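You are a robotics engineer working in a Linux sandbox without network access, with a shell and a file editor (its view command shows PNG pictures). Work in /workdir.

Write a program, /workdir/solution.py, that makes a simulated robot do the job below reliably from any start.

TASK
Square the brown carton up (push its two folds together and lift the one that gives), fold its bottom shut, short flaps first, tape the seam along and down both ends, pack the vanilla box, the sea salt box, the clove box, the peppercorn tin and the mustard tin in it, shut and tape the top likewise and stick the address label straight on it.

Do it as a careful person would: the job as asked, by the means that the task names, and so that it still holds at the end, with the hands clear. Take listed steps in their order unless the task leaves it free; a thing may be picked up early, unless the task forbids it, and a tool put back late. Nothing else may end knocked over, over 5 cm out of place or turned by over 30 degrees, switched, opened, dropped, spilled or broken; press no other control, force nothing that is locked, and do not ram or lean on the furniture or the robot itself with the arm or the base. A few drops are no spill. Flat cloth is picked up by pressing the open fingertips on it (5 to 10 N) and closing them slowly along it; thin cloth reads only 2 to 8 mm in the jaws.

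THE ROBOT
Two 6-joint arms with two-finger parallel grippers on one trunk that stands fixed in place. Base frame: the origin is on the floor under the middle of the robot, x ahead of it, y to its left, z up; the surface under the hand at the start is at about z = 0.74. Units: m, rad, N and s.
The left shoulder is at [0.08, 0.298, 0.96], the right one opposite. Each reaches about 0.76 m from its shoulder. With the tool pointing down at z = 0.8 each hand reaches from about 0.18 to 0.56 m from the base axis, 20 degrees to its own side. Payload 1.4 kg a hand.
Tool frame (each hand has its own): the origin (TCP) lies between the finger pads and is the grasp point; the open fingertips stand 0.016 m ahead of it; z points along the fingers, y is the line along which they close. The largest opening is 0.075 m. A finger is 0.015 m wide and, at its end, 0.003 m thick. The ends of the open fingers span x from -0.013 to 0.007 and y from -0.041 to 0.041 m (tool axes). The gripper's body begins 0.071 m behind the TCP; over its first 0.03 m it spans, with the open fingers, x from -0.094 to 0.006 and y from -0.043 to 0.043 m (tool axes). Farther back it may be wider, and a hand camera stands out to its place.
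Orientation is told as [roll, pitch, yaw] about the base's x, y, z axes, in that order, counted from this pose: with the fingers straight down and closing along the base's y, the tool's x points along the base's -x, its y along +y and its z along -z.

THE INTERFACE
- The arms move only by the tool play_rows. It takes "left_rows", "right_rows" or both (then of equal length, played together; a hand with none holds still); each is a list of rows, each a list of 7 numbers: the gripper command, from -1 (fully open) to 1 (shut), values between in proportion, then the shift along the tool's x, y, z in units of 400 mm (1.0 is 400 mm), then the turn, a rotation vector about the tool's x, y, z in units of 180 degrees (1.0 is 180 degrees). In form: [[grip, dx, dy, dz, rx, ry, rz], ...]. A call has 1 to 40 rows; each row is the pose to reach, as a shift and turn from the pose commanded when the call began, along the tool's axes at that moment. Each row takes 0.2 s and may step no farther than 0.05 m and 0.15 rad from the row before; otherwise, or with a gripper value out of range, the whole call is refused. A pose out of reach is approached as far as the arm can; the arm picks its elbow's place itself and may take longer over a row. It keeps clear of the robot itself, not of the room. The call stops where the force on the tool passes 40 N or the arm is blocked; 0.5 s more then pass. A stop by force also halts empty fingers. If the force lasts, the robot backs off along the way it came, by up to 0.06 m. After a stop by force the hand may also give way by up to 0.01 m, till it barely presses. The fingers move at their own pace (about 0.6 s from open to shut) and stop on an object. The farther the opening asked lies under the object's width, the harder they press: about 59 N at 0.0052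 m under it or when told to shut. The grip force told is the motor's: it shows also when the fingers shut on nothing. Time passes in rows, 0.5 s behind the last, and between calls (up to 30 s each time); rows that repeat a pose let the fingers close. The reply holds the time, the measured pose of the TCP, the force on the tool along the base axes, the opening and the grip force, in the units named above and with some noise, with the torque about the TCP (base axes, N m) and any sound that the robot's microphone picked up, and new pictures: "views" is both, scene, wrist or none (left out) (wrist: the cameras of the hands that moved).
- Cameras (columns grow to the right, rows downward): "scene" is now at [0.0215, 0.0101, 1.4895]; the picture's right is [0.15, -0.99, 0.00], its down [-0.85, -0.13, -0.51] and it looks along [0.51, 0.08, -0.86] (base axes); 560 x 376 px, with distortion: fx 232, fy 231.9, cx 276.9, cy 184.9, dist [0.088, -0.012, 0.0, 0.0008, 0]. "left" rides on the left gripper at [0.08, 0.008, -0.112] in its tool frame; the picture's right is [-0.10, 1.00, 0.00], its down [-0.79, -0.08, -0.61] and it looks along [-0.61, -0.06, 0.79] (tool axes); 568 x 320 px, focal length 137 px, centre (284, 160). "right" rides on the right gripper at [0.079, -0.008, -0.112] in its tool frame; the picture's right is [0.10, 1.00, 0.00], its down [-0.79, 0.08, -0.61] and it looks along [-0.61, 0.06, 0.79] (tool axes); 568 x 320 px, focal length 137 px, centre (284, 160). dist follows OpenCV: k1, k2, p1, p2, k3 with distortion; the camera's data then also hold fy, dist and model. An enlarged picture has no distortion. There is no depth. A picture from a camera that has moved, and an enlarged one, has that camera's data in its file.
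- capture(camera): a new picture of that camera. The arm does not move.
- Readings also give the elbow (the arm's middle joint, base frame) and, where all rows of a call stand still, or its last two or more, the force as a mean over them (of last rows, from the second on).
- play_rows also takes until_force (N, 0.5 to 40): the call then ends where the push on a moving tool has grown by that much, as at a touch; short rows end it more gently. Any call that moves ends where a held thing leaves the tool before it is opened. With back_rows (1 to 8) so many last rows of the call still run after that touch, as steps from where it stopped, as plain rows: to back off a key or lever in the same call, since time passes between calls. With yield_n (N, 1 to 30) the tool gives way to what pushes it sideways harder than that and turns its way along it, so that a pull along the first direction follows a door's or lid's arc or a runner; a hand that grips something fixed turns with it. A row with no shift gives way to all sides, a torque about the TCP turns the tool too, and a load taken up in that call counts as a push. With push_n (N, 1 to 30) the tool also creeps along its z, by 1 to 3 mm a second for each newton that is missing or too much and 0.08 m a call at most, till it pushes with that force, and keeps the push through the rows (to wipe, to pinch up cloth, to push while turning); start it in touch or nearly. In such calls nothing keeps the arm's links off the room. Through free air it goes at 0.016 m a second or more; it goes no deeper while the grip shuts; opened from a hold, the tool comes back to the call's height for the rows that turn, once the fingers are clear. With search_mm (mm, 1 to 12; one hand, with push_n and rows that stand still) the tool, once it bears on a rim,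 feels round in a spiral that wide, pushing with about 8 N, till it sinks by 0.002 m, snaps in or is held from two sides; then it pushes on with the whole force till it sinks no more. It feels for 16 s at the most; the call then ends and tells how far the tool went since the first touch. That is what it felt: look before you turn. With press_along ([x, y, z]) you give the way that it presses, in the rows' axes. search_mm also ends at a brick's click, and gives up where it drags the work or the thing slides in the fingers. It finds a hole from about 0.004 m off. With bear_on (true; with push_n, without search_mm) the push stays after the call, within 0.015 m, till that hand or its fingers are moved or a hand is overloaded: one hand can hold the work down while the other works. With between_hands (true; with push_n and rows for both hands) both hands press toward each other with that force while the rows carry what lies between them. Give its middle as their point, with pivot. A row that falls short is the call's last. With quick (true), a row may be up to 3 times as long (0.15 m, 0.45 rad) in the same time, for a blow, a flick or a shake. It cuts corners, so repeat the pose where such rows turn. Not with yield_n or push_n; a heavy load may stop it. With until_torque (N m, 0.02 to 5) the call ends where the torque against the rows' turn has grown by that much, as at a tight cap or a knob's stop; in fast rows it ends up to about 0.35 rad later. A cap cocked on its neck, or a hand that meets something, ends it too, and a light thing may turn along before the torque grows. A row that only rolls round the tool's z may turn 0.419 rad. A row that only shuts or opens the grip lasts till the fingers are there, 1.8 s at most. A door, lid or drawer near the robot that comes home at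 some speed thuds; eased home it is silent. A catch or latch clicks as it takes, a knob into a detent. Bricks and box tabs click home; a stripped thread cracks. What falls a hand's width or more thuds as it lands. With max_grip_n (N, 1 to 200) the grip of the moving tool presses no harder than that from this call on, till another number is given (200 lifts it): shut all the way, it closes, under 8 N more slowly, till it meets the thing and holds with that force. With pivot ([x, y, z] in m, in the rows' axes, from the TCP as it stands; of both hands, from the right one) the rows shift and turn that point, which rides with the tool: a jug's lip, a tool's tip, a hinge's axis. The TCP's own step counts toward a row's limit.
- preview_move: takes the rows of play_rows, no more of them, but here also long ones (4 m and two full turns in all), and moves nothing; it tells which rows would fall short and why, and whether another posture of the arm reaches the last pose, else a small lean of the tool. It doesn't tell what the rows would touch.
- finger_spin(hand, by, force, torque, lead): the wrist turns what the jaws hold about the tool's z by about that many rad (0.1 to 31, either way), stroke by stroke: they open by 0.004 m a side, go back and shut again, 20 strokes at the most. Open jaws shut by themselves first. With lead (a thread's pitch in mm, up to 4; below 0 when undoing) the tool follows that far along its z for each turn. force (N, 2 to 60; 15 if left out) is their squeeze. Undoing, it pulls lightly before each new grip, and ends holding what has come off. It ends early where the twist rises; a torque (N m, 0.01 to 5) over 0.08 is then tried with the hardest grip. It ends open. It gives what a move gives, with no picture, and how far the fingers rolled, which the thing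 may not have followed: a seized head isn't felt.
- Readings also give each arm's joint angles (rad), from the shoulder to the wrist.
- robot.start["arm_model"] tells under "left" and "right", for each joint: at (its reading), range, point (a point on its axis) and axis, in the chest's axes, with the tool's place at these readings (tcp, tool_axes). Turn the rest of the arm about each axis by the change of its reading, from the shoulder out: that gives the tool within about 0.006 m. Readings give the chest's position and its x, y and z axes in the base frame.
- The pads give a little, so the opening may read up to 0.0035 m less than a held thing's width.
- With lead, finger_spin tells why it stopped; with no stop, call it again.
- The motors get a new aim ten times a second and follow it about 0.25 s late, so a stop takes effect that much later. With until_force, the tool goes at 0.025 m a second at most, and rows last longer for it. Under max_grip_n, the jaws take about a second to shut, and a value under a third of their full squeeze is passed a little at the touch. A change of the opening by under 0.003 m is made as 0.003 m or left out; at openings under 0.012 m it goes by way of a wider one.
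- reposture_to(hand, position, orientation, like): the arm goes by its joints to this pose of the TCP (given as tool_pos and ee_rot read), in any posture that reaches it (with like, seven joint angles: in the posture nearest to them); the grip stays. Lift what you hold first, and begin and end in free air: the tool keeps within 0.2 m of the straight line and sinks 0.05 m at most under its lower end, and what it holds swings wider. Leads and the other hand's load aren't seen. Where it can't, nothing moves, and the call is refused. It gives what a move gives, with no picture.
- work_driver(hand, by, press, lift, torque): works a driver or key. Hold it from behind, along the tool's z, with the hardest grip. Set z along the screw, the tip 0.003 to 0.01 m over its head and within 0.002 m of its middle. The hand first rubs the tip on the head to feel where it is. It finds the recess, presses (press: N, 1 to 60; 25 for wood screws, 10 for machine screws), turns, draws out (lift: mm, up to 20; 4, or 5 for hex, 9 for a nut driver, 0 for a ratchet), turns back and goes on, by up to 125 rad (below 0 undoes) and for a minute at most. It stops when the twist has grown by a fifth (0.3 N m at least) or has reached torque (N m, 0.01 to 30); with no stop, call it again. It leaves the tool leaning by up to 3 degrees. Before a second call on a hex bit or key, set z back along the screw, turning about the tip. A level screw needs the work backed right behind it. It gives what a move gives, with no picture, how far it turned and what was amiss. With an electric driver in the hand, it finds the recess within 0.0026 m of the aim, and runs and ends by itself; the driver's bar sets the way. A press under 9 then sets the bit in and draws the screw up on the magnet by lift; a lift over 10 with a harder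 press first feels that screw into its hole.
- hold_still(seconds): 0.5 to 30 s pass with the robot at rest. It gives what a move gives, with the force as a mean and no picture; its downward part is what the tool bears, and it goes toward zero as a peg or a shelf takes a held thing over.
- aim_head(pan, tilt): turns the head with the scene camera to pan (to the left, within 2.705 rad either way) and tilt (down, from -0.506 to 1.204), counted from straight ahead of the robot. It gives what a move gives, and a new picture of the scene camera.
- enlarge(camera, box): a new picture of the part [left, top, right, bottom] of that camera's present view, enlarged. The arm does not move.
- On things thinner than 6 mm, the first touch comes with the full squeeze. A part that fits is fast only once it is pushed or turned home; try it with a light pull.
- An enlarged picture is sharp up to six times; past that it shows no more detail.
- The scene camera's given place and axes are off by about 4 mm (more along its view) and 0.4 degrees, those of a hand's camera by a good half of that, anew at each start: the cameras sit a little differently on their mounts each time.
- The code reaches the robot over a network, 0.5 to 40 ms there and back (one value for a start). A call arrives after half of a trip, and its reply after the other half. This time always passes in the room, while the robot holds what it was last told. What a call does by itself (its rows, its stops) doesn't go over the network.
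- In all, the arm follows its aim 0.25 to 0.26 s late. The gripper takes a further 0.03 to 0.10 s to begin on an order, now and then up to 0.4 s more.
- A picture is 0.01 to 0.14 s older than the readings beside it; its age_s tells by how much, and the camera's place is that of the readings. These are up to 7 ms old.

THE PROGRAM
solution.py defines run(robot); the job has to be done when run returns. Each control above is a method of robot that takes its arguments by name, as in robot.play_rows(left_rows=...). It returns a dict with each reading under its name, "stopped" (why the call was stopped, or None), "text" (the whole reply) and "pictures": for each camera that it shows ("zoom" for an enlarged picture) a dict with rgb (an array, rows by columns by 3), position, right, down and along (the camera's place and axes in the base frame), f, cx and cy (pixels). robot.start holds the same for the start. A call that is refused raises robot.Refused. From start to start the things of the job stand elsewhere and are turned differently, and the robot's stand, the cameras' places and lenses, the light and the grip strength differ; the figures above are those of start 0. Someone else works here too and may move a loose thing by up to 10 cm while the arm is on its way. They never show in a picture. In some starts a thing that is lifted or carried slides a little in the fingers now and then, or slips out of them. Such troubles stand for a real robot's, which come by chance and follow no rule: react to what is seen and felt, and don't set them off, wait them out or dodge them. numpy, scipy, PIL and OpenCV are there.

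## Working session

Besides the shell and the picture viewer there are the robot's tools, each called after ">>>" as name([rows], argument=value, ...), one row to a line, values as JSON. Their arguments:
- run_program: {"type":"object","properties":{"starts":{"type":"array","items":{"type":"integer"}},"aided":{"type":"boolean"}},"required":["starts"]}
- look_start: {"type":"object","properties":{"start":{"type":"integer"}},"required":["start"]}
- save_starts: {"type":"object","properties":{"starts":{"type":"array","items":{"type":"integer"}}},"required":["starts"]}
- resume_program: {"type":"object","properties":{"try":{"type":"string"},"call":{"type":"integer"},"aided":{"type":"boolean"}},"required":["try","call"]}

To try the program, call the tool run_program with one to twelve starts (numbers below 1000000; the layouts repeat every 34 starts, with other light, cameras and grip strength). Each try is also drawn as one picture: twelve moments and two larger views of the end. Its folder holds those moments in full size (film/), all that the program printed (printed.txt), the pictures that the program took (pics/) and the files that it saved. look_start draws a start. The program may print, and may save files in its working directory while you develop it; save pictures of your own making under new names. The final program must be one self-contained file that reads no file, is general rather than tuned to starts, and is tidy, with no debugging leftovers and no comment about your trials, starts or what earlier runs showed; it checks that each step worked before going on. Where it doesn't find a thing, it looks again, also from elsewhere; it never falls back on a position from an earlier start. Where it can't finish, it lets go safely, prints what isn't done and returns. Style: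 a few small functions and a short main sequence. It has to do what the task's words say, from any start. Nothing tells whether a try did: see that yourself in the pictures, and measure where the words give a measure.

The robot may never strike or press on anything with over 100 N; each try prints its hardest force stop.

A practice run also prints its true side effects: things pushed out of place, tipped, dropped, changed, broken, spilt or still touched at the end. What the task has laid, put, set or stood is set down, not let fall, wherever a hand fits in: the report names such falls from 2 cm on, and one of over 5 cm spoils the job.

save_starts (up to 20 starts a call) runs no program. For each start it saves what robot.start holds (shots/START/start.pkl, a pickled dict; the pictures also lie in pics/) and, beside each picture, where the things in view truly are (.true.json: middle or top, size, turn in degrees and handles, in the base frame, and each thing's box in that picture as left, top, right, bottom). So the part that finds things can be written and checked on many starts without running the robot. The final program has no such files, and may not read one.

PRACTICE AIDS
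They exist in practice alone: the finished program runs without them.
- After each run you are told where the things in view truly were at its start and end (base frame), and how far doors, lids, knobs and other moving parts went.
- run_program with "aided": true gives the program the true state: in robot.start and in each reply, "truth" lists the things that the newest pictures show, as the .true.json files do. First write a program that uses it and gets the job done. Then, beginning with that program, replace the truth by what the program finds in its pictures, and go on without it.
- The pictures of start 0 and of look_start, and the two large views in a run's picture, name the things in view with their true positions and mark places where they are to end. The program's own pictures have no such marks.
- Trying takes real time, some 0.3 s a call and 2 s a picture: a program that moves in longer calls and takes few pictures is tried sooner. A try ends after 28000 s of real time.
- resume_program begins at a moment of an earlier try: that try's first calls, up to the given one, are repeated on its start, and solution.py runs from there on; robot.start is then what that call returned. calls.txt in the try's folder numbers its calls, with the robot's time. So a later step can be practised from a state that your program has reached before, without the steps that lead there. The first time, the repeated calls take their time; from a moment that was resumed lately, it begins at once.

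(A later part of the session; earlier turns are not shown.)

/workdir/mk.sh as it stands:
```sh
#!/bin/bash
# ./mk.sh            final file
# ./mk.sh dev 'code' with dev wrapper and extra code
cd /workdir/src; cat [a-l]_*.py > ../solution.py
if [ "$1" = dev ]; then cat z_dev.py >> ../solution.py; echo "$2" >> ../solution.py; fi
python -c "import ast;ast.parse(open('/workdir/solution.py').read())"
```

```bash
cd /workdir && ./mk.sh dev 'LOUD=1; INSPECT=False'
```

```text
(no output)
```

>>> run_program(starts=[170,171,175,179,192,146,149,188,189,193,199,184], aided=true)

```text
start 170: the program ran to its end; ended at 1377 s after 572 calls; force stops 0; side effects: none; picture: runs/068_start170/film.png
truly, at the start (base frame, m): vanilla box middle [0.606, 0.135, 0.753], turned 110.0 degrees; brown carton inside top [0.385, 0.07, 0.818], turned -90.0 degrees; sea salt box middle [0.464, 0.319, 0.76], turned 14.0 degrees; clove box middle [0.59, 0.274, 0.758], turned 67.0 degrees; peppercorn tin middle [0.384, 0.235, 0.76], turned 47.0 degrees; mustard tin middle [0.263, 0.365, 0.76], turned 91.0 degrees; address label middle [0.55, -0.275, 0.815], turned -90.0 degrees; brown carton back bottom flap middle [0.341, -0.08, 0.751], turned to 0.0 degrees (shut 90.0, open 0.0); brown carton front bottom flap middle [0.341, 0.07, 0.742], turned to 0.0 degrees (shut 90.0, open 0.0); brown carton left bottom flap middle [0.345, 0.1, 0.748], turned to 0.0 degrees (shut 90.0, open 0.0); brown carton back wall middle [0.43, -0.08, 0.751], turned to 178.0 degrees (shut 90.0, open 0.0); brown carton left wall middle [0.43, 0.1, 0.748], turned to 2.0 degrees (shut 90.0, open 0.0); brown carton back top flap middle [0.519, -0.08, 0.751], turned to 0.0 degrees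 (shut 90.0, open 0.0); brown carton left top flap middle [0.515, 0.1, 0.748], turned to 0.0 degrees (shut 90.0, open 0.0); label feeder middle [0.576, -0.275, 0.777], turned -90.0 degrees
truly, at the end (base frame, m): brown carton middle [0.503, 0.069, 0.792], turned -9.0 degrees; vanilla box middle [0.46, 0.043, 0.76], turned 169.0 degrees; brown carton inside top [0.492, -0.007, 0.748], turned -9.0 degrees; sea salt box middle [0.437, -0.021, 0.767], turned -8.0 degrees; clove box middle [0.569, 0.019, 0.765], turned -8.0 degrees; peppercorn tin middle [0.56, -0.056, 0.767], turned 11.0 degrees; mustard tin middle [0.502, -0.017, 0.765], turned 0.0 degrees; address label middle [0.506, -0.038, 0.845], turned -99.0 degrees; red tape gun middle [0.44, -0.398, 0.769], turned 6.0 degrees; label feeder middle [0.576, -0.275, 0.777], turned -90.0 degrees; brown carton left top flap middle [0.427, 0.004, 0.839], turned to 89.7 degrees (shut 90.0, open 0.0); brown carton front top flap middle [0.498, 0.031, 0.843], turned to 89.9 degrees (shut 90.0, open 0.0); brown carton back top flap middle [0.492, -0.046, 0.843], turned to 90.0 degrees (shut 90.0, open 0.0); brown carton back wall middle [0.487, -0.084, 0.792], turned to 92.6 degrees (shut 90.0, open 0.0); brown carton left wall middle [0.389, 0.008, 0.792], turned to 87.4 degrees (shut 90.0, open 0.0); brown carton left bottom flap middle [0.427, 0.004, 0.745], turned to 89.7 degrees (shut 90.0, open 0.0)
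truly, parts that move: brown carton back bottom flap turns from 90 (shut) to 0 (open) degrees: 0 at the start, 0 to 90.4 on the way, 90 at the end; brown carton front bottom flap turns from 90 (shut) to 0 (open) degrees: 0 at the start, 0 to 90.4 on the way, 90 at the end; brown carton left bottom flap turns from 90 (shut) to 0 (open) degrees: 0 at the start, 0 to 152.2 on the way, 89.7 at the end; brown carton back wall turns from 90 (shut) to 0 (open) degrees: 178 at the start, 45 to 178 on the way, 92.6 at the end; brown carton left wall turns from 90 (shut) to 0 (open) degrees: 2 at the start, 2 to 135 on the way, 87.4 at the end; brown carton back top flap turns from 90 (shut) to 0 (open) degrees: 0 at the start, -6.5 to 90.3 on the way, 90 at the end; brown carton left top flap turns from 90 (shut) to 0 (open) degrees: 0 at the start, -51.2 to 129 on the way, 89.7 at the end; brown carton front top flap turns from 90 (shut) to 0 (open) degrees: 0 at the start, 0 to 90.3 on the way, 89.9 at the end
#56 131s Trying again: the hand did not get the sea salt box
solution.py:2243: UserWarning: Optimal rotation is not uniquely or poorly defined for the given sets of vectors.
  A, B = np.array(A), np.array(B); R = Rotation.align_vectors(B - B.mean(0), A - A.mean(0))[0].as_matrix()
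#572 1377s END cpu 135 TRUE[ 0.492 -0.007  0.792] y81.5 up+z tilt0 sh92.6 bot ?,90,?,? top 90,90,90,?

start 171: the program ran to its end; ended at 1338 s after 552 calls; force stops 0; side effects: none; picture: runs/068_start171/film.png
truly, at the start (base frame, m): brown carton middle [0.28, 0.075, 0.742], turned -79.0 degrees; vanilla box middle [0.496, 0.253, 0.753], turned 93.0 degrees; brown carton inside top [0.236, 0.067, 0.818], turned -79.0 degrees; sea salt box middle [0.577, 0.37, 0.76], turned -152.0 degrees; clove box middle [0.532, 0.118, 0.758], turned -177.0 degrees; peppercorn tin middle [0.24, 0.431, 0.76], turned 174.0 degrees; mustard tin middle [0.353, 0.27, 0.76], turned 170.0 degrees; address label middle [0.55, -0.254, 0.815], turned -85.0 degrees; brown carton back wall middle [0.308, -0.072, 0.751], turned to 178.0 degrees (shut 90.0, open 0.0); brown carton back bottom flap middle [0.221, -0.089, 0.751], turned to 0.0 degrees (shut 90.0, open 0.0); brown carton back top flap middle [0.395, -0.056, 0.751], turned to 0.0 degrees (shut 90.0, open 0.0); brown carton front bottom flap middle [0.193, 0.058, 0.742], turned to 0.0 degrees (shut 90.0, open 0.0); brown carton left wall middle [0.274, 0.104, 0.748], turned to 2.0 degrees (shut 90.0, open 0.0); brown carton left bottom flap middle [0.191, 0.089, 0.748], turned to 0.0 degrees (shut 90.0, open 0.0); brown carton front top flap middle [0.367, 0.091, 0.742], turned to 0.0 degrees (shut 90.0, open 0.0); brown carton left top flap middle [0.358, 0.12, 0.748], turned to 0.0 degrees (shut 90.0, open 0.0)
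truly, at the end (base frame, m): brown carton middle [0.504, 0.072, 0.792], turned -9.0 degrees; vanilla box middle [0.467, 0.048, 0.76], turned -11.0 degrees; brown carton inside top [0.492, -0.004, 0.748], turned -9.0 degrees; sea salt box middle [0.436, -0.018, 0.767], turned 171.0 degrees; clove box middle [0.565, 0.026, 0.765], turned 171.0 degrees; peppercorn tin middle [0.557, -0.05, 0.767], turned -153.0 degrees; mustard tin middle [0.501, -0.02, 0.765], turned 1.0 degrees; address label middle [0.507, -0.031, 0.845], turned -99.0 degrees; red tape gun middle [0.412, -0.427, 0.769], turned -8.0 degrees; label feeder middle [0.576, -0.252, 0.777], turned -85.0 degrees; brown carton back top flap middle [0.492, -0.043, 0.843], turned to 90.1 degrees (shut 90.0, open 0.0); brown carton back wall middle [0.486, -0.081, 0.792], turned to 92.5 degrees (shut 90.0, open 0.0); brown carton left top flap middle [0.428, 0.008, 0.839], turned to 89.8 degrees (shut 90.0, open 0.0); brown carton front top flap middle [0.498, 0.034, 0.843], turned to 90.0 degrees (shut 90.0, open 0.0); brown carton left wall middle [0.39, 0.012, 0.792], turned to 87.5 degrees (shut 90.0, open 0.0); brown carton right top flap middle [0.563, -0.016, 0.839], turned to 89.8 degrees (shut 90.0, open 0.0)
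truly, parts that move: brown carton back wall turns from 90 (shut) to 0 (open) degrees: 178 at the start, 45 to 178 on the way, 92.5 at the end; brown carton back bottom flap turns from 90 (shut) to 0 (open) degrees: 0 at the start, 0 to 90.4 on the way, 90 at the end; brown carton back top flap turns from 90 (shut) to 0 (open) degrees: 0 at the start, -5.8 to 90.3 on the way, 90.1 at the end; brown carton front bottom flap turns from 90 (shut) to 0 (open) degrees: 0 at the start, 0 to 90.4 on the way, 90 at the end; brown carton left wall turns from 90 (shut) to 0 (open) degrees: 2 at the start, 2 to 135 on the way, 87.5 at the end; brown carton left bottom flap turns from 90 (shut) to 0 (open) degrees: 0 at the start, 0 to 153.4 on the way, 89.7 at the end; brown carton front top flap turns from 90 (shut) to 0 (open) degrees: 0 at the start, -0.2 to 90.3 on the way, 90 at the end; brown carton left top flap turns from 90 (shut) to 0 (open) degrees: 0 at the start, -53.6 to 132.1 on the way, 89.8 at the end
#552 1338s END cpu 128 TRUE[ 0.492 -0.004  0.792] y81.0 up+z tilt0 sh92.5 bot ?,?,?,? top 90,90,90,90

start 175: the program ran to its end; ended at 1414 s after 612 calls; force stops 0; side effects: none; picture: runs/068_start175/film.png
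truly, at the start (base frame, m): brown carton middle [0.45, 0.012, 0.742], turned -3.0 degrees; vanilla box middle [0.386, 0.277, 0.753], turned -67.0 degrees; brown carton inside top [0.448, -0.033, 0.818], turned -3.0 degrees; sea salt box middle [0.676, 0.411, 0.76], turned -3.0 degrees; clove box middle [0.503, 0.323, 0.758], turned 123.0 degrees; peppercorn tin middle [0.646, 0.317, 0.76], turned -72.0 degrees; mustard tin middle [0.517, 0.437, 0.76], turned -42.0 degrees; address label middle [0.516, -0.251, 0.815], turned -86.0 degrees; red tape gun middle [0.49, -0.435, 0.769], turned 15.0 degrees; label feeder middle [0.542, -0.249, 0.777], turned -86.0 degrees; brown carton left bottom flap middle [0.415, -0.071, 0.748], turned to 0.0 degrees (shut 90.0, open 0.0); brown carton front bottom flap middle [0.445, -0.077, 0.742], turned to 0.0 degrees (shut 90.0, open 0.0)
truly, at the end (base frame, m): brown carton middle [0.497, 0.084, 0.792], turned -10.0 degrees; vanilla box middle [0.464, 0.058, 0.76], turned -9.0 degrees; brown carton inside top [0.484, 0.009, 0.748], turned -10.0 degrees; sea salt box middle [0.42, -0.008, 0.767], turned -11.0 degrees; clove box middle [0.559, 0.036, 0.765], turned 171.0 degrees; peppercorn tin middle [0.553, -0.032, 0.767], turned -79.0 degrees; mustard tin middle [0.494, -0.009, 0.765], turned 18.0 degrees; address label middle [0.499, -0.026, 0.845], turned -100.0 degrees; red tape gun middle [0.484, -0.435, 0.769], turned 15.0 degrees; label feeder middle [0.542, -0.249, 0.777], turned -86.0 degrees; brown carton left top flap middle [0.42, 0.021, 0.839], turned to 89.9 degrees (shut 90.0, open 0.0); brown carton front top flap middle [0.491, 0.047, 0.843], turned to 90.2 degrees (shut 90.0, open 0.0); brown carton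 left wall middle [0.382, 0.026, 0.792], turned to 87.6 degrees (shut 90.0, open 0.0); brown carton back wall middle [0.477, -0.068, 0.792], turned to 92.4 degrees (shut 90.0, open 0.0); brown carton back top flap middle [0.483, -0.03, 0.843], turned to 90.1 degrees (shut 90.0, open 0.0); brown carton left bottom flap middle [0.42, 0.021, 0.745], turned to 89.7 degrees (shut 90.0, open 0.0)
truly, parts that move: brown carton left bottom flap turns from 90 (shut) to 0 (open) degrees: 0 at the start, 0 to 153.1 on the way, 89.7 at the end; brown carton front bottom flap turns from 90 (shut) to 0 (open) degrees: 0 at the start, 0 to 90.4 on the way, 90 at the end; brown carton left top flap turns from 90 (shut) to 0 (open) degrees: 0 at the start, -55.9 to 132.1 on the way, 89.9 at the end; brown carton left wall turns from 90 (shut) to 0 (open) degrees: 2 at the start, 2 to 135 on the way, 87.6 at the end; brown carton front top flap turns from 90 (shut) to 0 (open) degrees: 0 at the start, 0 to 90.3 on the way, 90.2 at the end; brown carton back top flap turns from 90 (shut) to 0 (open) degrees: 0 at the start, -4.7 to 90.3 on the way, 90.1 at the end; brown carton back wall turns from 90 (shut) to 0 (open) degrees: 178 at the start, 45 to 178 on the way, 92.4 at the end; brown carton right top flap turns from 90 (shut) to 0 (open) degrees: -0 at the start, -45.1 to 132.1 on the way, 89.9 at the end
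#480 1163s Trying again: a long flap did not close
#612 1414s END cpu 134 TRUE[0.484 0.008 0.792] y80.2 up+z tilt0 sh92.4 bot ?,90,?,? top 90,90,90,?

start 179: the program ran to its end; ended at 1330 s after 549 calls; force stops 0; side effects: none; picture: runs/068_start179/film.png
truly, at the start (base frame, m): vanilla box middle [0.486, 0.383, 0.753], turned 0.0 degrees; brown carton inside top [0.301, 0.025, 0.818], turned -72.0 degrees; sea salt box middle [0.516, 0.2, 0.76], turned 162.0 degrees; clove box middle [0.264, 0.315, 0.758], turned 171.0 degrees; peppercorn tin middle [0.273, 0.445, 0.76], turned -155.0 degrees; mustard tin middle [0.388, 0.252, 0.76], turned 33.0 degrees; address label middle [0.474, -0.295, 0.815], turned -87.0 degrees; brown carton left bottom flap middle [0.253, 0.041, 0.748], turned to 0.0 degrees (shut 90.0, open 0.0); brown carton front bottom flap middle [0.259, 0.011, 0.742], turned to 0.0 degrees (shut 90.0, open 0.0); brown carton left wall middle [0.334, 0.067, 0.748], turned to 2.0 degrees (shut 90.0, open 0.0); brown carton back bottom flap middle [0.305, -0.132, 0.751], turned to 0.0 degrees (shut 90.0, open 0.0); brown carton back wall middle [0.389, -0.104, 0.751], turned to 178.0 degrees (shut 90.0, open 0.0); brown carton left top flap middle [0.415, 0.093, 0.748], turned to 0.0 degrees (shut 90.0, open 0.0); brown carton front top flap middle [0.428, 0.066, 0.742], turned to 0.0 degrees (shut 90.0, open 0.0); brown carton back top flap middle [0.474, -0.077, 0.751], turned to 0.0 degrees (shut 90.0, open 0.0); label feeder middle [0.5, -0.294, 0.777], turned -87.0 degrees
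truly, at the end (base frame, m): brown carton middle [0.52, 0.091, 0.792], turned -10.0 degrees; vanilla box middle [0.479, 0.065, 0.76], turned -12.0 degrees; sea salt box middle [0.439, 0.007, 0.767], turned 170.0 degrees; clove box middle [0.582, 0.037, 0.765], turned 170.0 degrees; peppercorn tin middle [0.572, -0.032, 0.767], turned 119.0 degrees; mustard tin middle [0.512, -0.004, 0.765], turned 90.0 degrees; address label middle [0.519, -0.013, 0.845], turned -99.0 degrees; label feeder middle [0.5, -0.294, 0.777], turned -87.0 degrees; red tape gun middle [0.48, -0.486, 0.769], turned 16.0 degrees; brown carton left top flap middle [0.441, 0.027, 0.839], turned to 89.7 degrees (shut 90.0, open 0.0); brown carton front top flap middle [0.514, 0.053, 0.843], turned to 89.8 degrees (shut 90.0, open 0.0); brown carton left wall middle [0.403, 0.033, 0.792], turned to 89.2 degrees (shut 90.0, open 0.0); brown carton back top flap middle [0.503, -0.023, 0.843], turned to 90.0 degrees (shut 90.0, open 0.0); brown carton back wall middle [0.497, -0.061, 0.792], turned to 90.8 degrees (shut 90.0, open 0.0); brown carton left bottom flap middle [0.441, 0.027, 0.745], turned to 89.7 degrees (shut 90.0, open 0.0)
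truly, parts that move: brown carton left bottom flap turns from 90 (shut) to 0 (open) degrees: 0 at the start, 0 to 153 on the way, 89.7 at the end; brown carton front bottom flap turns from 90 (shut) to 0 (open) degrees: 0 at the start, 0 to 90.5 on the way, 90 at the end; brown carton left wall turns from 90 (shut) to 0 (open) degrees: 2 at the start, 2 to 135 on the way, 89.2 at the end; brown carton back bottom flap turns from 90 (shut) to 0 (open) degrees: 0 at the start, 0 to 90.4 on the way, 90 at the end; brown carton back wall turns from 90 (shut) to 0 (open) degrees: 178 at the start, 45 to 178 on the way, 90.8 at the end; brown carton left top flap turns from 90 (shut) to 0 (open) degrees: 0 at the start, -51.5 to 132 on the way, 89.7 at the end; brown carton front top flap turns from 90 (shut) to 0 (open) degrees: 0 at the start, -0.9 to 90.3 on the way, 89.8 at the end; brown carton back top flap turns from 90 (shut) to 0 (open) degrees: 0 at the start, -5.2 to 90.3 on the way, 90 at the end
#549 1330s END cpu 125 TRUE[0.508 0.015 0.792] y80.4 up+z tilt0 sh90.8 bot ?,90,?,? top 90,90,90,?

start 192: the program ran to its end; ended at 1463 s after 605 calls; force stops 0; side effects: none; picture: runs/068_start192/film.png
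truly, at the start (base frame, m): vanilla box middle [0.666, 0.298, 0.753], turned -77.0 degrees; brown carton inside top [0.423, 0.143, 0.818], turned -90.0 degrees; sea salt box middle [0.534, 0.557, 0.76], turned 125.0 degrees; clove box middle [0.426, 0.356, 0.758], turned -36.0 degrees; peppercorn tin middle [0.555, 0.378, 0.76], turned -70.0 degrees; mustard tin middle [0.426, 0.495, 0.76], turned -112.0 degrees; address label middle [0.598, -0.181, 0.815], turned -95.0 degrees; brown carton back bottom flap middle [0.38, -0.007, 0.751], turned to 0.0 degrees (shut 90.0, open 0.0); brown carton front bottom flap middle [0.379, 0.143, 0.742], turned to 0.0 degrees (shut 90.0, open 0.0); brown carton left bottom flap middle [0.383, 0.173, 0.748], turned to 0.0 degrees (shut 90.0, open 0.0); brown carton back wall middle [0.468, -0.007, 0.751], turned to 178.0 degrees (shut 90.0, open 0.0); brown carton left wall middle [0.468, 0.173, 0.748], turned to 2.0 degrees (shut 90.0, open 0.0); brown carton back top flap middle [0.557, -0.007, 0.751], turned to 0.0 degrees (shut 90.0, open 0.0); brown carton left top flap middle [0.553, 0.173, 0.748], turned to 0.0 degrees (shut 90.0, open 0.0)
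truly, at the end (base frame, m): brown carton middle [0.474, 0.094, 0.792], turned -10.0 degrees; vanilla box middle [0.433, 0.067, 0.76], turned -8.0 degrees; sea salt box middle [0.405, 0.006, 0.767], turned -11.0 degrees; clove box middle [0.533, 0.048, 0.765], turned -9.0 degrees; peppercorn tin middle [0.524, -0.017, 0.767], turned -108.0 degrees; mustard tin middle [0.47, 0.004, 0.765], turned -8.0 degrees; address label middle [0.473, -0.012, 0.845], turned -101.0 degrees; brown carton front top flap middle [0.468, 0.057, 0.843], turned to 90.2 degrees (shut 90.0, open 0.0); brown carton left top flap middle [0.397, 0.031, 0.839], turned to 89.9 degrees (shut 90.0, open 0.0); brown carton back top flap middle [0.461, -0.02, 0.843], turned to 90.2 degrees (shut 90.0, open 0.0); brown carton back wall middle [0.454, -0.058, 0.792], turned to 92.4 degrees (shut 90.0, open 0.0); brown carton left wall middle [0.359, 0.036, 0.792], turned to 87.6 degrees (shut 90.0, open 0.0); red tape gun middle [0.558, -0.388, 0.769], turned 11.0 degrees; brown carton left bottom flap middle [0.397, 0.031, 0.745], turned to 89.7 degrees (shut 90.0, open 0.0); label feeder middle [0.624, -0.183, 0.777], turned -95.0 degrees; brown carton front bottom flap middle [0.468, 0.057, 0.742], turned to 90.0 degrees (shut 90.0, open 0.0)
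truly, parts that move: brown carton back bottom flap turns from 90 (shut) to 0 (open) degrees: 0 at the start, 0 to 90.4 on the way, 90 at the end; brown carton front bottom flap turns from 90 (shut) to 0 (open) degrees: 0 at the start, 0 to 90.4 on the way, 90 at the end; brown carton left bottom flap turns from 90 (shut) to 0 (open) degrees: 0 at the start, 0 to 151.1 on the way, 89.7 at the end; brown carton back wall turns from 90 (shut) to 0 (open) degrees: 178 at the start, 45 to 178 on the way, 92.4 at the end; brown carton left wall turns from 90 (shut) to 0 (open) degrees: 2 at the start, 2 to 135 on the way, 87.6 at the end; brown carton back top flap turns from 90 (shut) to 0 (open) degrees: 0 at the start, -4.7 to 90.3 on the way, 90.2 at the end; brown carton left top flap turns from 90 (shut) to 0 (open) degrees: 0 at the start, -58.5 to 132.1 on the way, 89.9 at the end; brown carton front top flap turns from 90 (shut) to 0 (open) degrees: 0 at the start, 0 to 90.3 on the way, 90.2 at the end
#334 864s STOP stopped in row 1 (left hand): the held thing left the tool; the commanded pose is now the measured one
#334 864s Trying again: stopped in row 1 (left hand): the held thing left the tool; the commanded pose is now the measured one
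#382 977s STOP stopped in row 3 (left hand): the held thing left the tool; the commanded pose is now the measured one
#382 977s Trying again: stopped in row 3 (left hand): the held thing left the tool; the commanded pose is now the measured one
#399 1016s STOP stopped in row 3 (left hand): the held thing left the tool; the commanded pose is now the measured one
#399 1016s Trying again: stopped in row 3 (left hand): the held thing left the tool; the commanded pose is now the measured one
#403 1022s Trying again: the mustard tin slipped from the hand
#605 1463s END cpu 163 TRUE[0.461 0.019 0.792] y80.3 up+z tilt0 sh92.4 bot ?,90,?,? top 90,90,90,?

start 146: the program ran to its end; ended at 2152 s after 881 calls; force stops 0; side effects: none; picture: runs/068_start146/film.png
truly, at the start (base frame, m): vanilla box middle [0.218, 0.292, 0.753], turned -88.0 degrees; brown carton inside top [0.395, 0.127, 0.818], turned -96.0 degrees; sea salt box middle [0.538, 0.361, 0.76], turned -83.0 degrees; clove box middle [0.442, 0.386, 0.758], turned 74.0 degrees; peppercorn tin middle [0.301, 0.286, 0.76], turned -102.0 degrees; mustard tin middle [0.357, 0.48, 0.76], turned -48.0 degrees; address label middle [0.4, -0.203, 0.815], turned -97.0 degrees; red tape gun middle [0.452, -0.383, 0.769], turned -6.0 degrees; label feeder middle [0.426, -0.206, 0.777], turned -97.0 degrees; brown carton left bottom flap middle [0.357, 0.161, 0.748], turned to 0.0 degrees (shut 90.0, open 0.0); brown carton front bottom flap middle [0.351, 0.131, 0.742], turned to 0.0 degrees (shut 90.0, open 0.0); brown carton left wall middle [0.442, 0.152, 0.748], turned to 2.0 degrees (shut 90.0, open 0.0); brown carton left top flap middle [0.527, 0.144, 0.748], turned to 0.0 degrees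 (shut 90.0, open 0.0); brown carton right bottom flap middle [0.337, -0.048, 0.744], turned to -0.0 degrees (shut 90.0, open 0.0); brown carton front top flap middle [0.527, 0.114, 0.742], turned to 0.0 degrees (shut 90.0, open 0.0); brown carton back bottom flap middle [0.336, -0.018, 0.751], turned to 0.0 degrees (shut 90.0, open 0.0)
truly, at the end (base frame, m): brown carton middle [0.534, 0.123, 0.792], turned -32.0 degrees; vanilla box middle [0.487, 0.113, 0.76], turned -32.0 degrees; brown carton inside top [0.494, 0.058, 0.748], turned -32.0 degrees; sea salt box middle [0.428, 0.067, 0.767], turned 148.0 degrees; clove box middle [0.569, 0.051, 0.765], turned -31.0 degrees; peppercorn tin middle [0.536, -0.007, 0.767], turned -105.0 degrees; mustard tin middle [0.496, 0.032, 0.772], turned -122.0 degrees; address label middle [0.401, -0.204, 0.815], turned -97.0 degrees; label feeder middle [0.426, -0.207, 0.777], turned -97.0 degrees; red tape gun middle [0.444, -0.398, 0.769], turned 49.0 degrees; brown carton left top flap middle [0.438, 0.094, 0.846], turned to 79.7 degrees (shut 90.0, open 0.0); brown carton front top flap middle [0.533, 0.122, 0.881], turned to 1.5 degrees (shut 90.0, open 0.0); brown carton left wall middle [0.405, 0.113, 0.792], turned to 87.7 degrees (shut 90.0, open 0.0); brown carton back top flap middle [0.458, -0.01, 0.881], turned to 1.3 degrees (shut 90.0, open 0.0); brown carton left bottom flap middle [0.438, 0.094, 0.745], turned to 89.7 degrees (shut 90.0, open 0.0); brown carton back wall middle [0.458, -0.01, 0.792], turned to 92.3 degrees (shut 90.0, open 0.0)
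truly, parts that move: brown carton left bottom flap turns from 90 (shut) to 0 (open) degrees: 0 at the start, 0 to 150.5 on the way, 89.7 at the end; brown carton front bottom flap turns from 90 (shut) to 0 (open) degrees: 0 at the start, 0 to 90.4 on the way, 90 at the end; brown carton left wall turns from 90 (shut) to 0 (open) degrees: 2 at the start, 2 to 135 on the way, 87.7 at the end; brown carton left top flap turns from 90 (shut) to 0 (open) degrees: 0 at the start, -53.9 to 132.1 on the way, 79.7 at the end; brown carton right bottom flap turns from 90 (shut) to 0 (open) degrees: -0 at the start, -0 to 153.4 on the way, 89.7 at the end; brown carton front top flap turns from 90 (shut) to 0 (open) degrees: 0 at the start, -0.2 to 2.9 on the way, 1.5 at the end; brown carton back bottom flap turns from 90 (shut) to 0 (open) degrees: 0 at the start, 0 to 90.4 on the way, 90 at the end; brown carton back wall turns from 90 (shut) to 0 (open) degrees: 178 at the start, 45 to 178 on the way, 92.3 at the end
#101 256s Trying again: the folds did not give
#235 628s REACH right hand out of reach, approached as far as the arm can: row 21 (row 21: the arm would meet the other arm; short by 0.
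#235 628s Trying again: a hand is out of reach
#276 713s REACH right hand out of reach, approached as far as the arm can: row 21 (row 21: the arm would meet the other arm; short by 0.
#276 713s Trying again: a hand is out of reach
#317 799s REACH right hand out of reach, approached as far as the arm can: row 21 (row 21: the arm would meet the other arm; short by 0.
#317 799s Trying again: a hand is out of reach
#371 903s REACH right hand out of reach, approached as far as the arm can: row 21 (row 21: the arm would meet the other arm; short by 0.
#371 903s Trying again: a hand is out of reach
#463 1096s Trying again: the right hand cannot reach [ 0.4   -0.006  0.941]
#473 1120s Trying again: the right hand cannot reach [ 0.402 -0.007  0.941]
#643 1564s Trying again: the right hand cannot reach [0.475 0.03  0.902]
#703 1711s Trying again: the right hand cannot reach [0.475 0.03  0.902]
#762 1858s Trying again: the right hand cannot reach [0.474 0.031 0.902]
#820 2003s Trying again: the right hand cannot reach [0.474 0.029 0.902]
#878 2148s Stopped: the right hand cannot reach [0.474 0.029 0.902]. Not done: shutting its top, taping its top, putting the tape gun back, sticking the label on.
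#881 2152s END cpu 169 TRUE[0.493 0.058 0.792] y58.1 up+z tilt0 sh92.3 bot ?,90,?,? top 2,80,1,?

start 149: the program ran to its end; ended at 1608 s after 650 calls; force stops 0; side effects: none; picture: runs/068_start149/film.png
truly, at the start (base frame, m): vanilla box middle [0.44, 0.291, 0.753], turned 85.0 degrees; brown carton inside top [0.435, 0.02, 0.818], turned -90.0 degrees; sea salt box middle [0.566, 0.357, 0.76], turned 109.0 degrees; clove box middle [0.595, 0.174, 0.758], turned 155.0 degrees; peppercorn tin middle [0.312, 0.168, 0.76], turned 9.0 degrees; mustard tin middle [0.4, 0.179, 0.76], turned -134.0 degrees; address label middle [0.6, -0.325, 0.815], turned -90.0 degrees; brown carton back bottom flap middle [0.391, -0.13, 0.751], turned to 0.0 degrees (shut 90.0, open 0.0); brown carton front bottom flap middle [0.391, 0.02, 0.742], turned to 0.0 degrees (shut 90.0, open 0.0); brown carton back wall middle [0.48, -0.13, 0.751], turned to 178.0 degrees (shut 90.0, open 0.0); brown carton left bottom flap middle [0.395, 0.05, 0.748], turned to 0.0 degrees (shut 90.0, open 0.0); brown carton left wall middle [0.48, 0.05, 0.748], turned to 2.0 degrees (shut 90.0, open 0.0); brown carton back top flap middle [0.569, -0.13, 0.751], turned to 0.0 degrees (shut 90.0, open 0.0); brown carton front top flap middle [0.569, 0.02, 0.742], turned to 0.0 degrees (shut 90.0, open 0.0); brown carton left top flap middle [0.565, 0.05, 0.748], turned to 0.0 degrees (shut 90.0, open 0.0); label feeder middle [0.626, -0.325, 0.777], turned -90.0 degrees
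truly, at the end (base frame, m): brown carton middle [0.461, -0.022, 0.792], turned -96.0 degrees; vanilla box middle [0.444, 0.021, 0.76], turned -99.0 degrees; clove box middle [0.4, -0.065, 0.765], turned 81.0 degrees; peppercorn tin middle [0.387, 0.488, 0.76], turned 154.0 degrees; mustard tin middle [0.329, 0.282, 0.76], turned -118.0 degrees; address label middle [0.6, -0.325, 0.815], turned -90.0 degrees; brown carton right top flap middle [0.372, -0.145, 0.871], turned to -33.6 degrees (shut 90.0, open 0.0); brown carton left top flap middle [0.396, 0.112, 0.87], turned to -36.5 degrees (shut 90.0, open 0.0); brown carton right wall middle [0.373, -0.124, 0.792], turned to 87.6 degrees (shut 90.0, open 0.0); brown carton left wall middle [0.395, 0.089, 0.792], turned to 87.6 degrees (shut 90.0, open 0.0); red tape gun middle [0.458, -0.477, 0.769], turned 40.0 degrees; brown carton back top flap middle [0.345, -0.016, 0.852], turned to 76.6 degrees (shut 90.0, open 0.0); brown carton front top flap middle [0.466, -0.023, 0.881], turned to -6.8 degrees (shut 90.0, open 0.0); brown carton right bottom flap middle [0.376, -0.086, 0.745], turned to 89.7 degrees (shut 90.0, open 0.0); brown carton back wall middle [0.308, -0.013, 0.792], turned to 92.4 degrees (shut 90.0, open 0.0); brown carton left bottom flap middle [0.393, 0.051, 0.745], turned to 89.7 degrees (shut 90.0, open 0.0)
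truly, parts that move: brown carton back bottom flap turns from 90 (shut) to 0 (open) degrees: 0 at the start, 0 to 90.4 on the way, 90 at the end; brown carton front bottom flap turns from 90 (shut) to 0 (open) degrees: 0 at the start, 0 to 90.4 on the way, 90 at the end; brown carton back wall turns from 90 (shut) to 0 (open) degrees: 178 at the start, 45 to 178 on the way, 92.4 at the end; brown carton left bottom flap turns from 90 (shut) to 0 (open) degrees: 0 at the start, 0 to 152.2 on the way, 89.7 at the end; brown carton left wall turns from 90 (shut) to 0 (open) degrees: 2 at the start, 2 to 135 on the way, 87.6 at the end; brown carton back top flap turns from 90 (shut) to 0 (open) degrees: 0 at the start, -2 to 144.6 on the way, 76.6 at the end; brown carton front top flap turns from 90 (shut) to 0 (open) degrees: 0 at the start, -18.8 to 3.5 on the way, -6.8 at the end; brown carton left top flap turns from 90 (shut) to 0 (open) degrees: 0 at the start, -64.1 to 0 on the way, -36.5 at the end
#53 131s Trying again: the hand did not get the clove box
solution.py:2243: UserWarning: Optimal rotation is not uniquely or poorly defined for the given sets of vectors.
  A, B = np.array(A), np.array(B); R = Rotation.align_vectors(B - B.mean(0), A - A.mean(0))[0].as_matrix()
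#188 489s Trying again: the left hand is held up
#429 1055s Trying again: the peppercorn tin finds no room in the carton
#479 1187s Trying again: the peppercorn tin finds no room in the carton
#530 1321s Trying again: the peppercorn tin finds no room in the carton
#582 1451s Trying again: the peppercorn tin finds no room in the carton
#583 1453s heard: thud
#639 1591s Stopped: the peppercorn tin finds no room in the carton. Not done: packing it, shutting its top, taping its top, putting the tape gun back, sticking the label on.
#650 1608s END cpu 154 TRUE[ 0.385 -0.014  0.793] y-5.9 up+z tilt0 sh92.4 bot ?,?,?,90 top -7,-36,77,-34

start 188: the program ran to its end; ended at 393 s after 188 calls; force stops 0; side effects: none; picture: runs/068_start188/film.png
truly, at the start (base frame, m): vanilla box middle [0.41, 0.347, 0.753], turned -39.0 degrees; brown carton inside top [0.382, 0.138, 0.818], turned -132.0 degrees; sea salt box middle [0.405, 0.534, 0.76], turned 172.0 degrees; clove box middle [0.387, 0.449, 0.758], turned 69.0 degrees; peppercorn tin middle [0.275, 0.456, 0.76], turned 98.0 degrees; mustard tin middle [0.536, 0.431, 0.76], turned 40.0 degrees; address label middle [0.45, -0.212, 0.815], turned -88.0 degrees; red tape gun middle [0.456, -0.376, 0.769], turned -11.0 degrees; label feeder middle [0.476, -0.211, 0.777], turned -88.0 degrees; brown carton left bottom flap middle [0.372, 0.187, 0.748], turned to 0.0 degrees (shut 90.0, open 0.0); brown carton front bottom flap middle [0.349, 0.167, 0.742], turned to 0.0 degrees (shut 90.0, open 0.0); brown carton right top flap middle [0.358, -0.083, 0.744], turned to -0.0 degrees (shut 90.0, open 0.0); brown carton back top flap middle [0.381, -0.063, 0.751], turned to 0.0 degrees (shut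 90.0, open 0.0); brown carton left wall middle [0.435, 0.131, 0.748], turned to 2.0 degrees (shut 90.0, open 0.0); brown carton right wall middle [0.295, -0.026, 0.744], turned to 2.0 degrees (shut 90.0, open 0.0); brown carton back wall middle [0.315, -0.004, 0.751], turned to 178.0 degrees (shut 90.0, open 0.0)
truly, at the end (base frame, m): brown carton middle [0.413, 0.257, 0.742], turned -84.0 degrees; vanilla box middle [0.625, 0.481, 0.753], turned 20.0 degrees; brown carton inside top [0.369, 0.253, 0.818], turned -84.0 degrees; sea salt box middle [0.405, 0.534, 0.76], turned 172.0 degrees; clove box middle [0.523, 0.539, 0.758], turned 40.0 degrees; peppercorn tin middle [0.307, 0.578, 0.76], turned 114.0 degrees; mustard tin middle [0.302, 0.499, 0.76], turned 57.0 degrees; address label middle [0.45, -0.212, 0.815], turned -88.0 degrees; brown carton left bottom flap middle [0.325, 0.279, 0.748], turned to 0.0 degrees (shut 90.0, open 0.0); brown carton left wall middle [0.41, 0.287, 0.748], turned to 2.0 degrees (shut 90.0, open 0.0); brown carton front bottom flap middle [0.324, 0.248, 0.742], turned to 0.1 degrees (shut 90.0, open 0.0); red tape gun middle [0.456, -0.376, 0.769], turned -11.0 degrees; label feeder middle [0.476, -0.211, 0.777], turned -88.0 degrees; brown carton left top flap middle [0.494, 0.295, 0.748], turned to 0.0 degrees (shut 90.0, open 0.0); brown carton front top flap middle [0.501, 0.266, 0.742], turned to 0.1 degrees (shut 90.0, open 0.0); brown carton back bottom flap middle [0.339, 0.099, 0.751], turned to 0.0 degrees (shut 90.0, open 0.0)
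truly, parts that move: brown carton left bottom flap turns from 90 (shut) to 0 (open) degrees: 0 at the start, 0 to 0 on the way, 0 at the end; brown carton front bottom flap turns from 90 (shut) to 0 (open) degrees: 0 at the start, 0 to 0.1 on the way, 0.1 at the end; brown carton right top flap turns from 90 (shut) to 0 (open) degrees: -0 at the start, -0.1 to -0 on the way, -0 at the end; brown carton back top flap turns from 90 (shut) to 0 (open) degrees: 0 at the start, 0 to 0.5 on the way, 0.4 at the end; brown carton left wall turns from 90 (shut) to 0 (open) degrees: 2 at the start, 2 to 14.8 on the way, 2 at the end; brown carton right wall turns from 90 (shut) to 0 (open) degrees: 2 at the start, 2 to 14.8 on the way, 2 at the end; brown carton back wall turns from 90 (shut) to 0 (open) degrees: 178 at the start, 165.2 to 178 on the way, 178 at the end; brown carton back bottom flap turns from 90 (shut) to 0 (open) degrees: 0 at the start, 0 to 0 on the way, 0 at the end
#118 266s Trying again: the folds did not give
#134 295s Trying again: the folds did not give
#150 325s Trying again: the folds did not give
#166 354s Trying again: the folds did not give
#182 384s Stopped: the folds did not give. Not done: squaring the carton, shutting its bottom, taping its bottom, packing it, shutting its top, taping its top, putting the tape gun back, sticking the label on.
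#188 392s END cpu 79 TRUE[0.413 0.257 0.819] y5.5 up+y tilt0 sh178.0 bot 0,0,0,? top 0,0,?,?

start 189: the program ran to its end; ended at 1348 s after 571 calls; force stops 0; side effects: none; picture: runs/068_start189/film.png
truly, at the start (base frame, m): vanilla box middle [0.329, 0.383, 0.753], turned 1.0 degrees; brown carton inside top [0.359, 0.127, 0.818], turned -116.0 degrees; sea salt box middle [0.498, 0.452, 0.76], turned 133.0 degrees; clove box middle [0.579, 0.183, 0.758], turned -32.0 degrees; peppercorn tin middle [0.378, 0.483, 0.76], turned 178.0 degrees; mustard tin middle [0.459, 0.316, 0.76], turned -108.0 degrees; address label middle [0.475, -0.269, 0.815], turned -84.0 degrees; red tape gun middle [0.46, -0.416, 0.769], turned -8.0 degrees; label feeder middle [0.501, -0.266, 0.777], turned -84.0 degrees; brown carton right top flap middle [0.396, -0.092, 0.744], turned to -0.0 degrees (shut 90.0, open 0.0); brown carton right wall middle [0.32, -0.055, 0.744], turned to 2.0 degrees (shut 90.0, open 0.0); brown carton back top flap middle [0.413, -0.067, 0.751], turned to 0.0 degrees (shut 90.0, open 0.0); brown carton back wall middle [0.333, -0.028, 0.751], turned to 178.0 degrees (shut 90.0, open 0.0); brown carton right bottom flap middle [0.244, -0.017, 0.744], turned to -0.0 degrees (shut 90.0, open 0.0); brown carton back bottom flap middle [0.254, 0.012, 0.751], turned to 0.0 degrees (shut 90.0, open 0.0)
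truly, at the end (base frame, m): brown carton middle [0.475, 0.076, 0.792], turned -9.0 degrees; vanilla box middle [0.436, 0.052, 0.76], turned -9.0 degrees; brown carton inside top [0.463, 0.001, 0.748], turned -9.0 degrees; sea salt box middle [0.403, -0.015, 0.767], turned -9.0 degrees; clove box middle [0.538, 0.027, 0.765], turned 171.0 degrees; peppercorn tin middle [0.529, -0.045, 0.767], turned 170.0 degrees; mustard tin middle [0.468, -0.017, 0.763], turned 67.0 degrees; address label middle [0.469, -0.027, 0.845], turned -99.0 degrees; label feeder middle [0.5, -0.266, 0.777], turned -84.0 degrees; red tape gun middle [0.454, -0.415, 0.769], turned -8.0 degrees; brown carton front top flap middle [0.469, 0.039, 0.843], turned to 90.2 degrees (shut 90.0, open 0.0); brown carton left top flap middle [0.398, 0.012, 0.839], turned to 89.9 degrees (shut 90.0, open 0.0); brown carton back top flap middle [0.463, -0.039, 0.843], turned to 90.1 degrees (shut 90.0, open 0.0); brown carton back wall middle [0.457, -0.076, 0.792], turned to 92.4 degrees (shut 90.0, open 0.0); brown carton left wall middle [0.36, 0.016, 0.792], turned to 87.6 degrees (shut 90.0, open 0.0); brown carton right top flap middle [0.534, -0.012, 0.839], turned to 89.9 degrees (shut 90.0, open 0.0)
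truly, parts that move: brown carton right top flap turns from 90 (shut) to 0 (open) degrees: -0 at the start, -48.5 to 132 on the way, 89.9 at the end; brown carton right wall turns from 90 (shut) to 0 (open) degrees: 2 at the start, 2 to 92.6 on the way, 87.6 at the end; brown carton back top flap turns from 90 (shut) to 0 (open) degrees: 0 at the start, -5.1 to 90.3 on the way, 90.1 at the end; brown carton back wall turns from 90 (shut) to 0 (open) degrees: 178 at the start, 45 to 178 on the way, 92.4 at the end; brown carton right bottom flap turns from 90 (shut) to 0 (open) degrees: -0 at the start, -0 to 152.6 on the way, 89.7 at the end; brown carton back bottom flap turns from 90 (shut) to 0 (open) degrees: 0 at the start, 0 to 90.4 on the way, 90 at the end; brown carton left wall turns from 90 (shut) to 0 (open) degrees: 2 at the start, 2 to 135 on the way, 87.6 at the end; brown carton left top flap turns from 90 (shut) to 0 (open) degrees: 0 at the start, -54.1 to 132 on the way, 89.9 at the end
#513 1247s STOP stopped in row 5 (right hand): the held thing left the tool; the commanded pose is now the measured one
#513 1247s Trying again: stopped in row 5 (right hand): the held thing left the tool; the commanded pose is now the measured one
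#571 1348s END cpu 124 TRUE[0.463 0.    0.792] y81.1 up+z tilt0 sh92.4 bot ?,?,?,? top 90,90,90,90

start 193: the program ran to its end; ended at 648 s after 260 calls; force stops 0; side effects: none; picture: runs/068_start193/film.png
truly, at the start (base frame, m): vanilla box middle [0.431, 0.236, 0.753], turned 53.0 degrees; brown carton inside top [0.474, -0.034, 0.818], turned -94.0 degrees; sea salt box middle [0.576, 0.157, 0.76], turned -79.0 degrees; clove box middle [0.497, 0.374, 0.758], turned 70.0 degrees; peppercorn tin middle [0.319, 0.15, 0.76], turned -6.0 degrees; mustard tin middle [0.284, 0.27, 0.76], turned 12.0 degrees; address label middle [0.602, -0.361, 0.815], turned -92.0 degrees; red tape gun middle [0.458, -0.534, 0.769], turned -4.0 degrees; brown carton left bottom flap middle [0.436, -0.002, 0.748], turned to 0.0 degrees (shut 90.0, open 0.0); brown carton front bottom flap middle [0.43, -0.031, 0.742], turned to 0.0 degrees (shut 90.0, open 0.0); brown carton back bottom flap middle [0.419, -0.181, 0.751], turned to 0.0 degrees (shut 90.0, open 0.0); brown carton left wall middle [0.52, -0.007, 0.748], turned to 2.0 degrees (shut 90.0, open 0.0); brown carton back wall middle [0.508, -0.187, 0.751], turned to 178.0 degrees (shut 90.0, open 0.0); label feeder middle [0.628, -0.362, 0.777], turned -92.0 degrees; brown carton left top flap middle [0.605, -0.013, 0.748], turned to 0.0 degrees (shut 90.0, open 0.0)
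truly, at the end (base frame, m): brown carton middle [0.472, -0.055, 0.866], turned -28.0 degrees; vanilla box middle [0.37, 0.398, 0.753], turned 20.0 degrees; brown carton inside top [0.508, 0.012, 0.911], turned -28.0 degrees; sea salt box middle [0.405, 0.279, 0.76], turned 0.0 degrees; clove box middle [0.497, 0.374, 0.758], turned 70.0 degrees; peppercorn tin middle [0.504, 0.258, 0.76], turned -7.0 degrees; mustard tin middle [0.284, 0.27, 0.76], turned 12.0 degrees; address label middle [0.602, -0.361, 0.815], turned -92.0 degrees; brown carton left wall middle [0.416, 0.062, 0.866], turned to 88.6 degrees (shut 90.0, open 0.0); brown carton left bottom flap middle [0.449, 0.043, 0.911], turned to 93.0 degrees (shut 90.0, open 0.0); brown carton front bottom flap middle [0.49, -0.022, 0.917], turned to 90.3 degrees (shut 90.0, open 0.0); brown carton back bottom flap middle [0.53, 0.045, 0.917], turned to 90.2 degrees (shut 90.0, open 0.0); brown carton back wall middle [0.548, 0.078, 0.866], turned to 91.4 degrees (shut 90.0, open 0.0); red tape gun middle [0.465, -0.523, 0.769], turned 39.0 degrees; brown carton left top flap middle [0.416, 0.062, 0.782], turned to -0.0 degrees (shut 90.0, open 0.0); brown carton front top flap middle [0.472, -0.055, 0.778], turned to 1.0 degrees (shut 90.0, open 0.0)
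truly, parts that move: brown carton left bottom flap turns from 90 (shut) to 0 (open) degrees: 0 at the start, 0 to 153.2 on the way, 93 at the end; brown carton front bottom flap turns from 90 (shut) to 0 (open) degrees: 0 at the start, 0 to 90.5 on the way, 90.3 at the end; brown carton back bottom flap turns from 90 (shut) to 0 (open) degrees: 0 at the start, 0 to 90.4 on the way, 90.2 at the end; brown carton left wall turns from 90 (shut) to 0 (open) degrees: 2 at the start, 2 to 135 on the way, 88.6 at the end; brown carton back wall turns from 90 (shut) to 0 (open) degrees: 178 at the start, 45 to 178 on the way, 91.4 at the end; brown carton left top flap turns from 90 (shut) to 0 (open) degrees: 0 at the start, 0 to 0 on the way, -0 at the end; brown carton front top flap turns from 90 (shut) to 0 (open) degrees: 0 at the start, -1.1 to 3.3 on the way, 1 at the end; brown carton back top flap turns from 90 (shut) to 0 (open) degrees: 0 at the start, 0 to 1.2 on the way, 0.7 at the end
d; the commanded pose is now the measured one
#234 596s STOP stopped in row 2 (right hand): the arm was blocked; the commanded pose is now the measured one
#235 598s STOP stopped in row 2 (right hand): the arm was blocked; the commanded pose is now the measured one
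#235 598s Trying again: stopped in row 2 (right hand): the arm was blocked; the commanded pose is now the measured one
#236 600s STOP stopped in row 7 (right hand): the arm was blocked; the commanded pose is now the measured one
#237 602s STOP stopped in row 2 (right hand): the arm was blocked; the commanded pose is now the measured one
#238 603s STOP stopped in row 2 (right hand): the arm was blocked; the commanded pose is now the measured one
#239 605s STOP stopped in row 2 (right hand): the arm was blocked; the commanded pose is now the measured one
#239 605s Trying again: stopped in row 2 (right hand): the arm was blocked; the commanded pose is now the measured one
#240 607s STOP stopped in row 7 (right hand): the arm was blocked; the commanded pose is now the measured one
#241 608s STOP stopped in row 2 (right hand): the arm was blocked; the commanded pose is now the measured one
#242 610s STOP stopped in row 2 (right hand): the arm was blocked; the commanded pose is now the measured one
#243 611s STOP stopped in row 2 (right hand): the arm was blocked; the commanded pose is now the measured one
#243 611s Trying again: stopped in row 2 (right hand): the arm was blocked; the commanded pose is now the measured one
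#244 614s STOP stopped in row 7 (right hand): the arm was blocked; the commanded pose is now the measured one
#245 615s STOP stopped in row 2 (right hand): the arm was blocked; the commanded pose is now the measured one
#246 617s STOP stopped in row 2 (right hand): the arm was blocked; the commanded pose is now the measured one
#247 618s STOP stopped in row 2 (right hand): the arm was blocked; the commanded pose is now the measured one
#247 618s Stopped: stopped in row 2 (right hand): the arm was blocked; the commanded pose is now the measured one. Not done: taping its bottom, packing it, shutting its top, taping its top, putting the tape gun back, sticking the label on.
#248 620s STOP stopped in row 7 (right hand): the arm was blocked; the commanded pose is now the measured one
#249 622s STOP stopped in row 2 (right hand): the arm was blocked; the commanded pose is now the measured one
#260 648s END cpu 66 TRUE[0.508 0.012 0.866] y61.7 up-z tilt0 sh91.4 bot 90,93,90,? top 1,-0,?,?

start 199: the program ran to its end; ended at 1279 s after 554 calls; force stops 0; side effects: none; picture: runs/068_start199/film.png
truly, at the start (base frame, m): brown carton middle [0.453, 0.007, 0.742], turned -65.0 degrees; vanilla box middle [0.502, 0.415, 0.753], turned -162.0 degrees; brown carton inside top [0.413, -0.012, 0.818], turned -65.0 degrees; sea salt box middle [0.545, 0.276, 0.76], turned 120.0 degrees; clove box middle [0.387, 0.179, 0.758], turned -87.0 degrees; peppercorn tin middle [0.375, 0.429, 0.76], turned -42.0 degrees; mustard tin middle [0.354, 0.299, 0.76], turned 111.0 degrees; address label middle [0.568, -0.308, 0.815], turned -100.0 degrees; brown carton left bottom flap middle [0.363, -0.003, 0.748], turned to 0.0 degrees (shut 90.0, open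 0.0); brown carton front bottom flap middle [0.373, -0.031, 0.742], turned to 0.0 degrees (shut 90.0, open 0.0); brown carton left wall middle [0.44, 0.034, 0.748], turned to 2.0 degrees (shut 90.0, open 0.0); brown carton back bottom flap middle [0.437, -0.167, 0.751], turned to 0.0 degrees (shut 90.0, open 0.0); brown carton back wall middle [0.517, -0.128, 0.751], turned to 178.0 degrees (shut 90.0, open 0.0); brown carton left top flap middle [0.517, 0.071, 0.748], turned to 0.0 degrees (shut 90.0, open 0.0); brown carton front top flap middle [0.533, 0.045, 0.742], turned to 0.0 degrees (shut 90.0, open 0.0); brown carton back top flap middle [0.598, -0.09, 0.751], turned to 0.0 degrees (shut 90.0, open 0.0)
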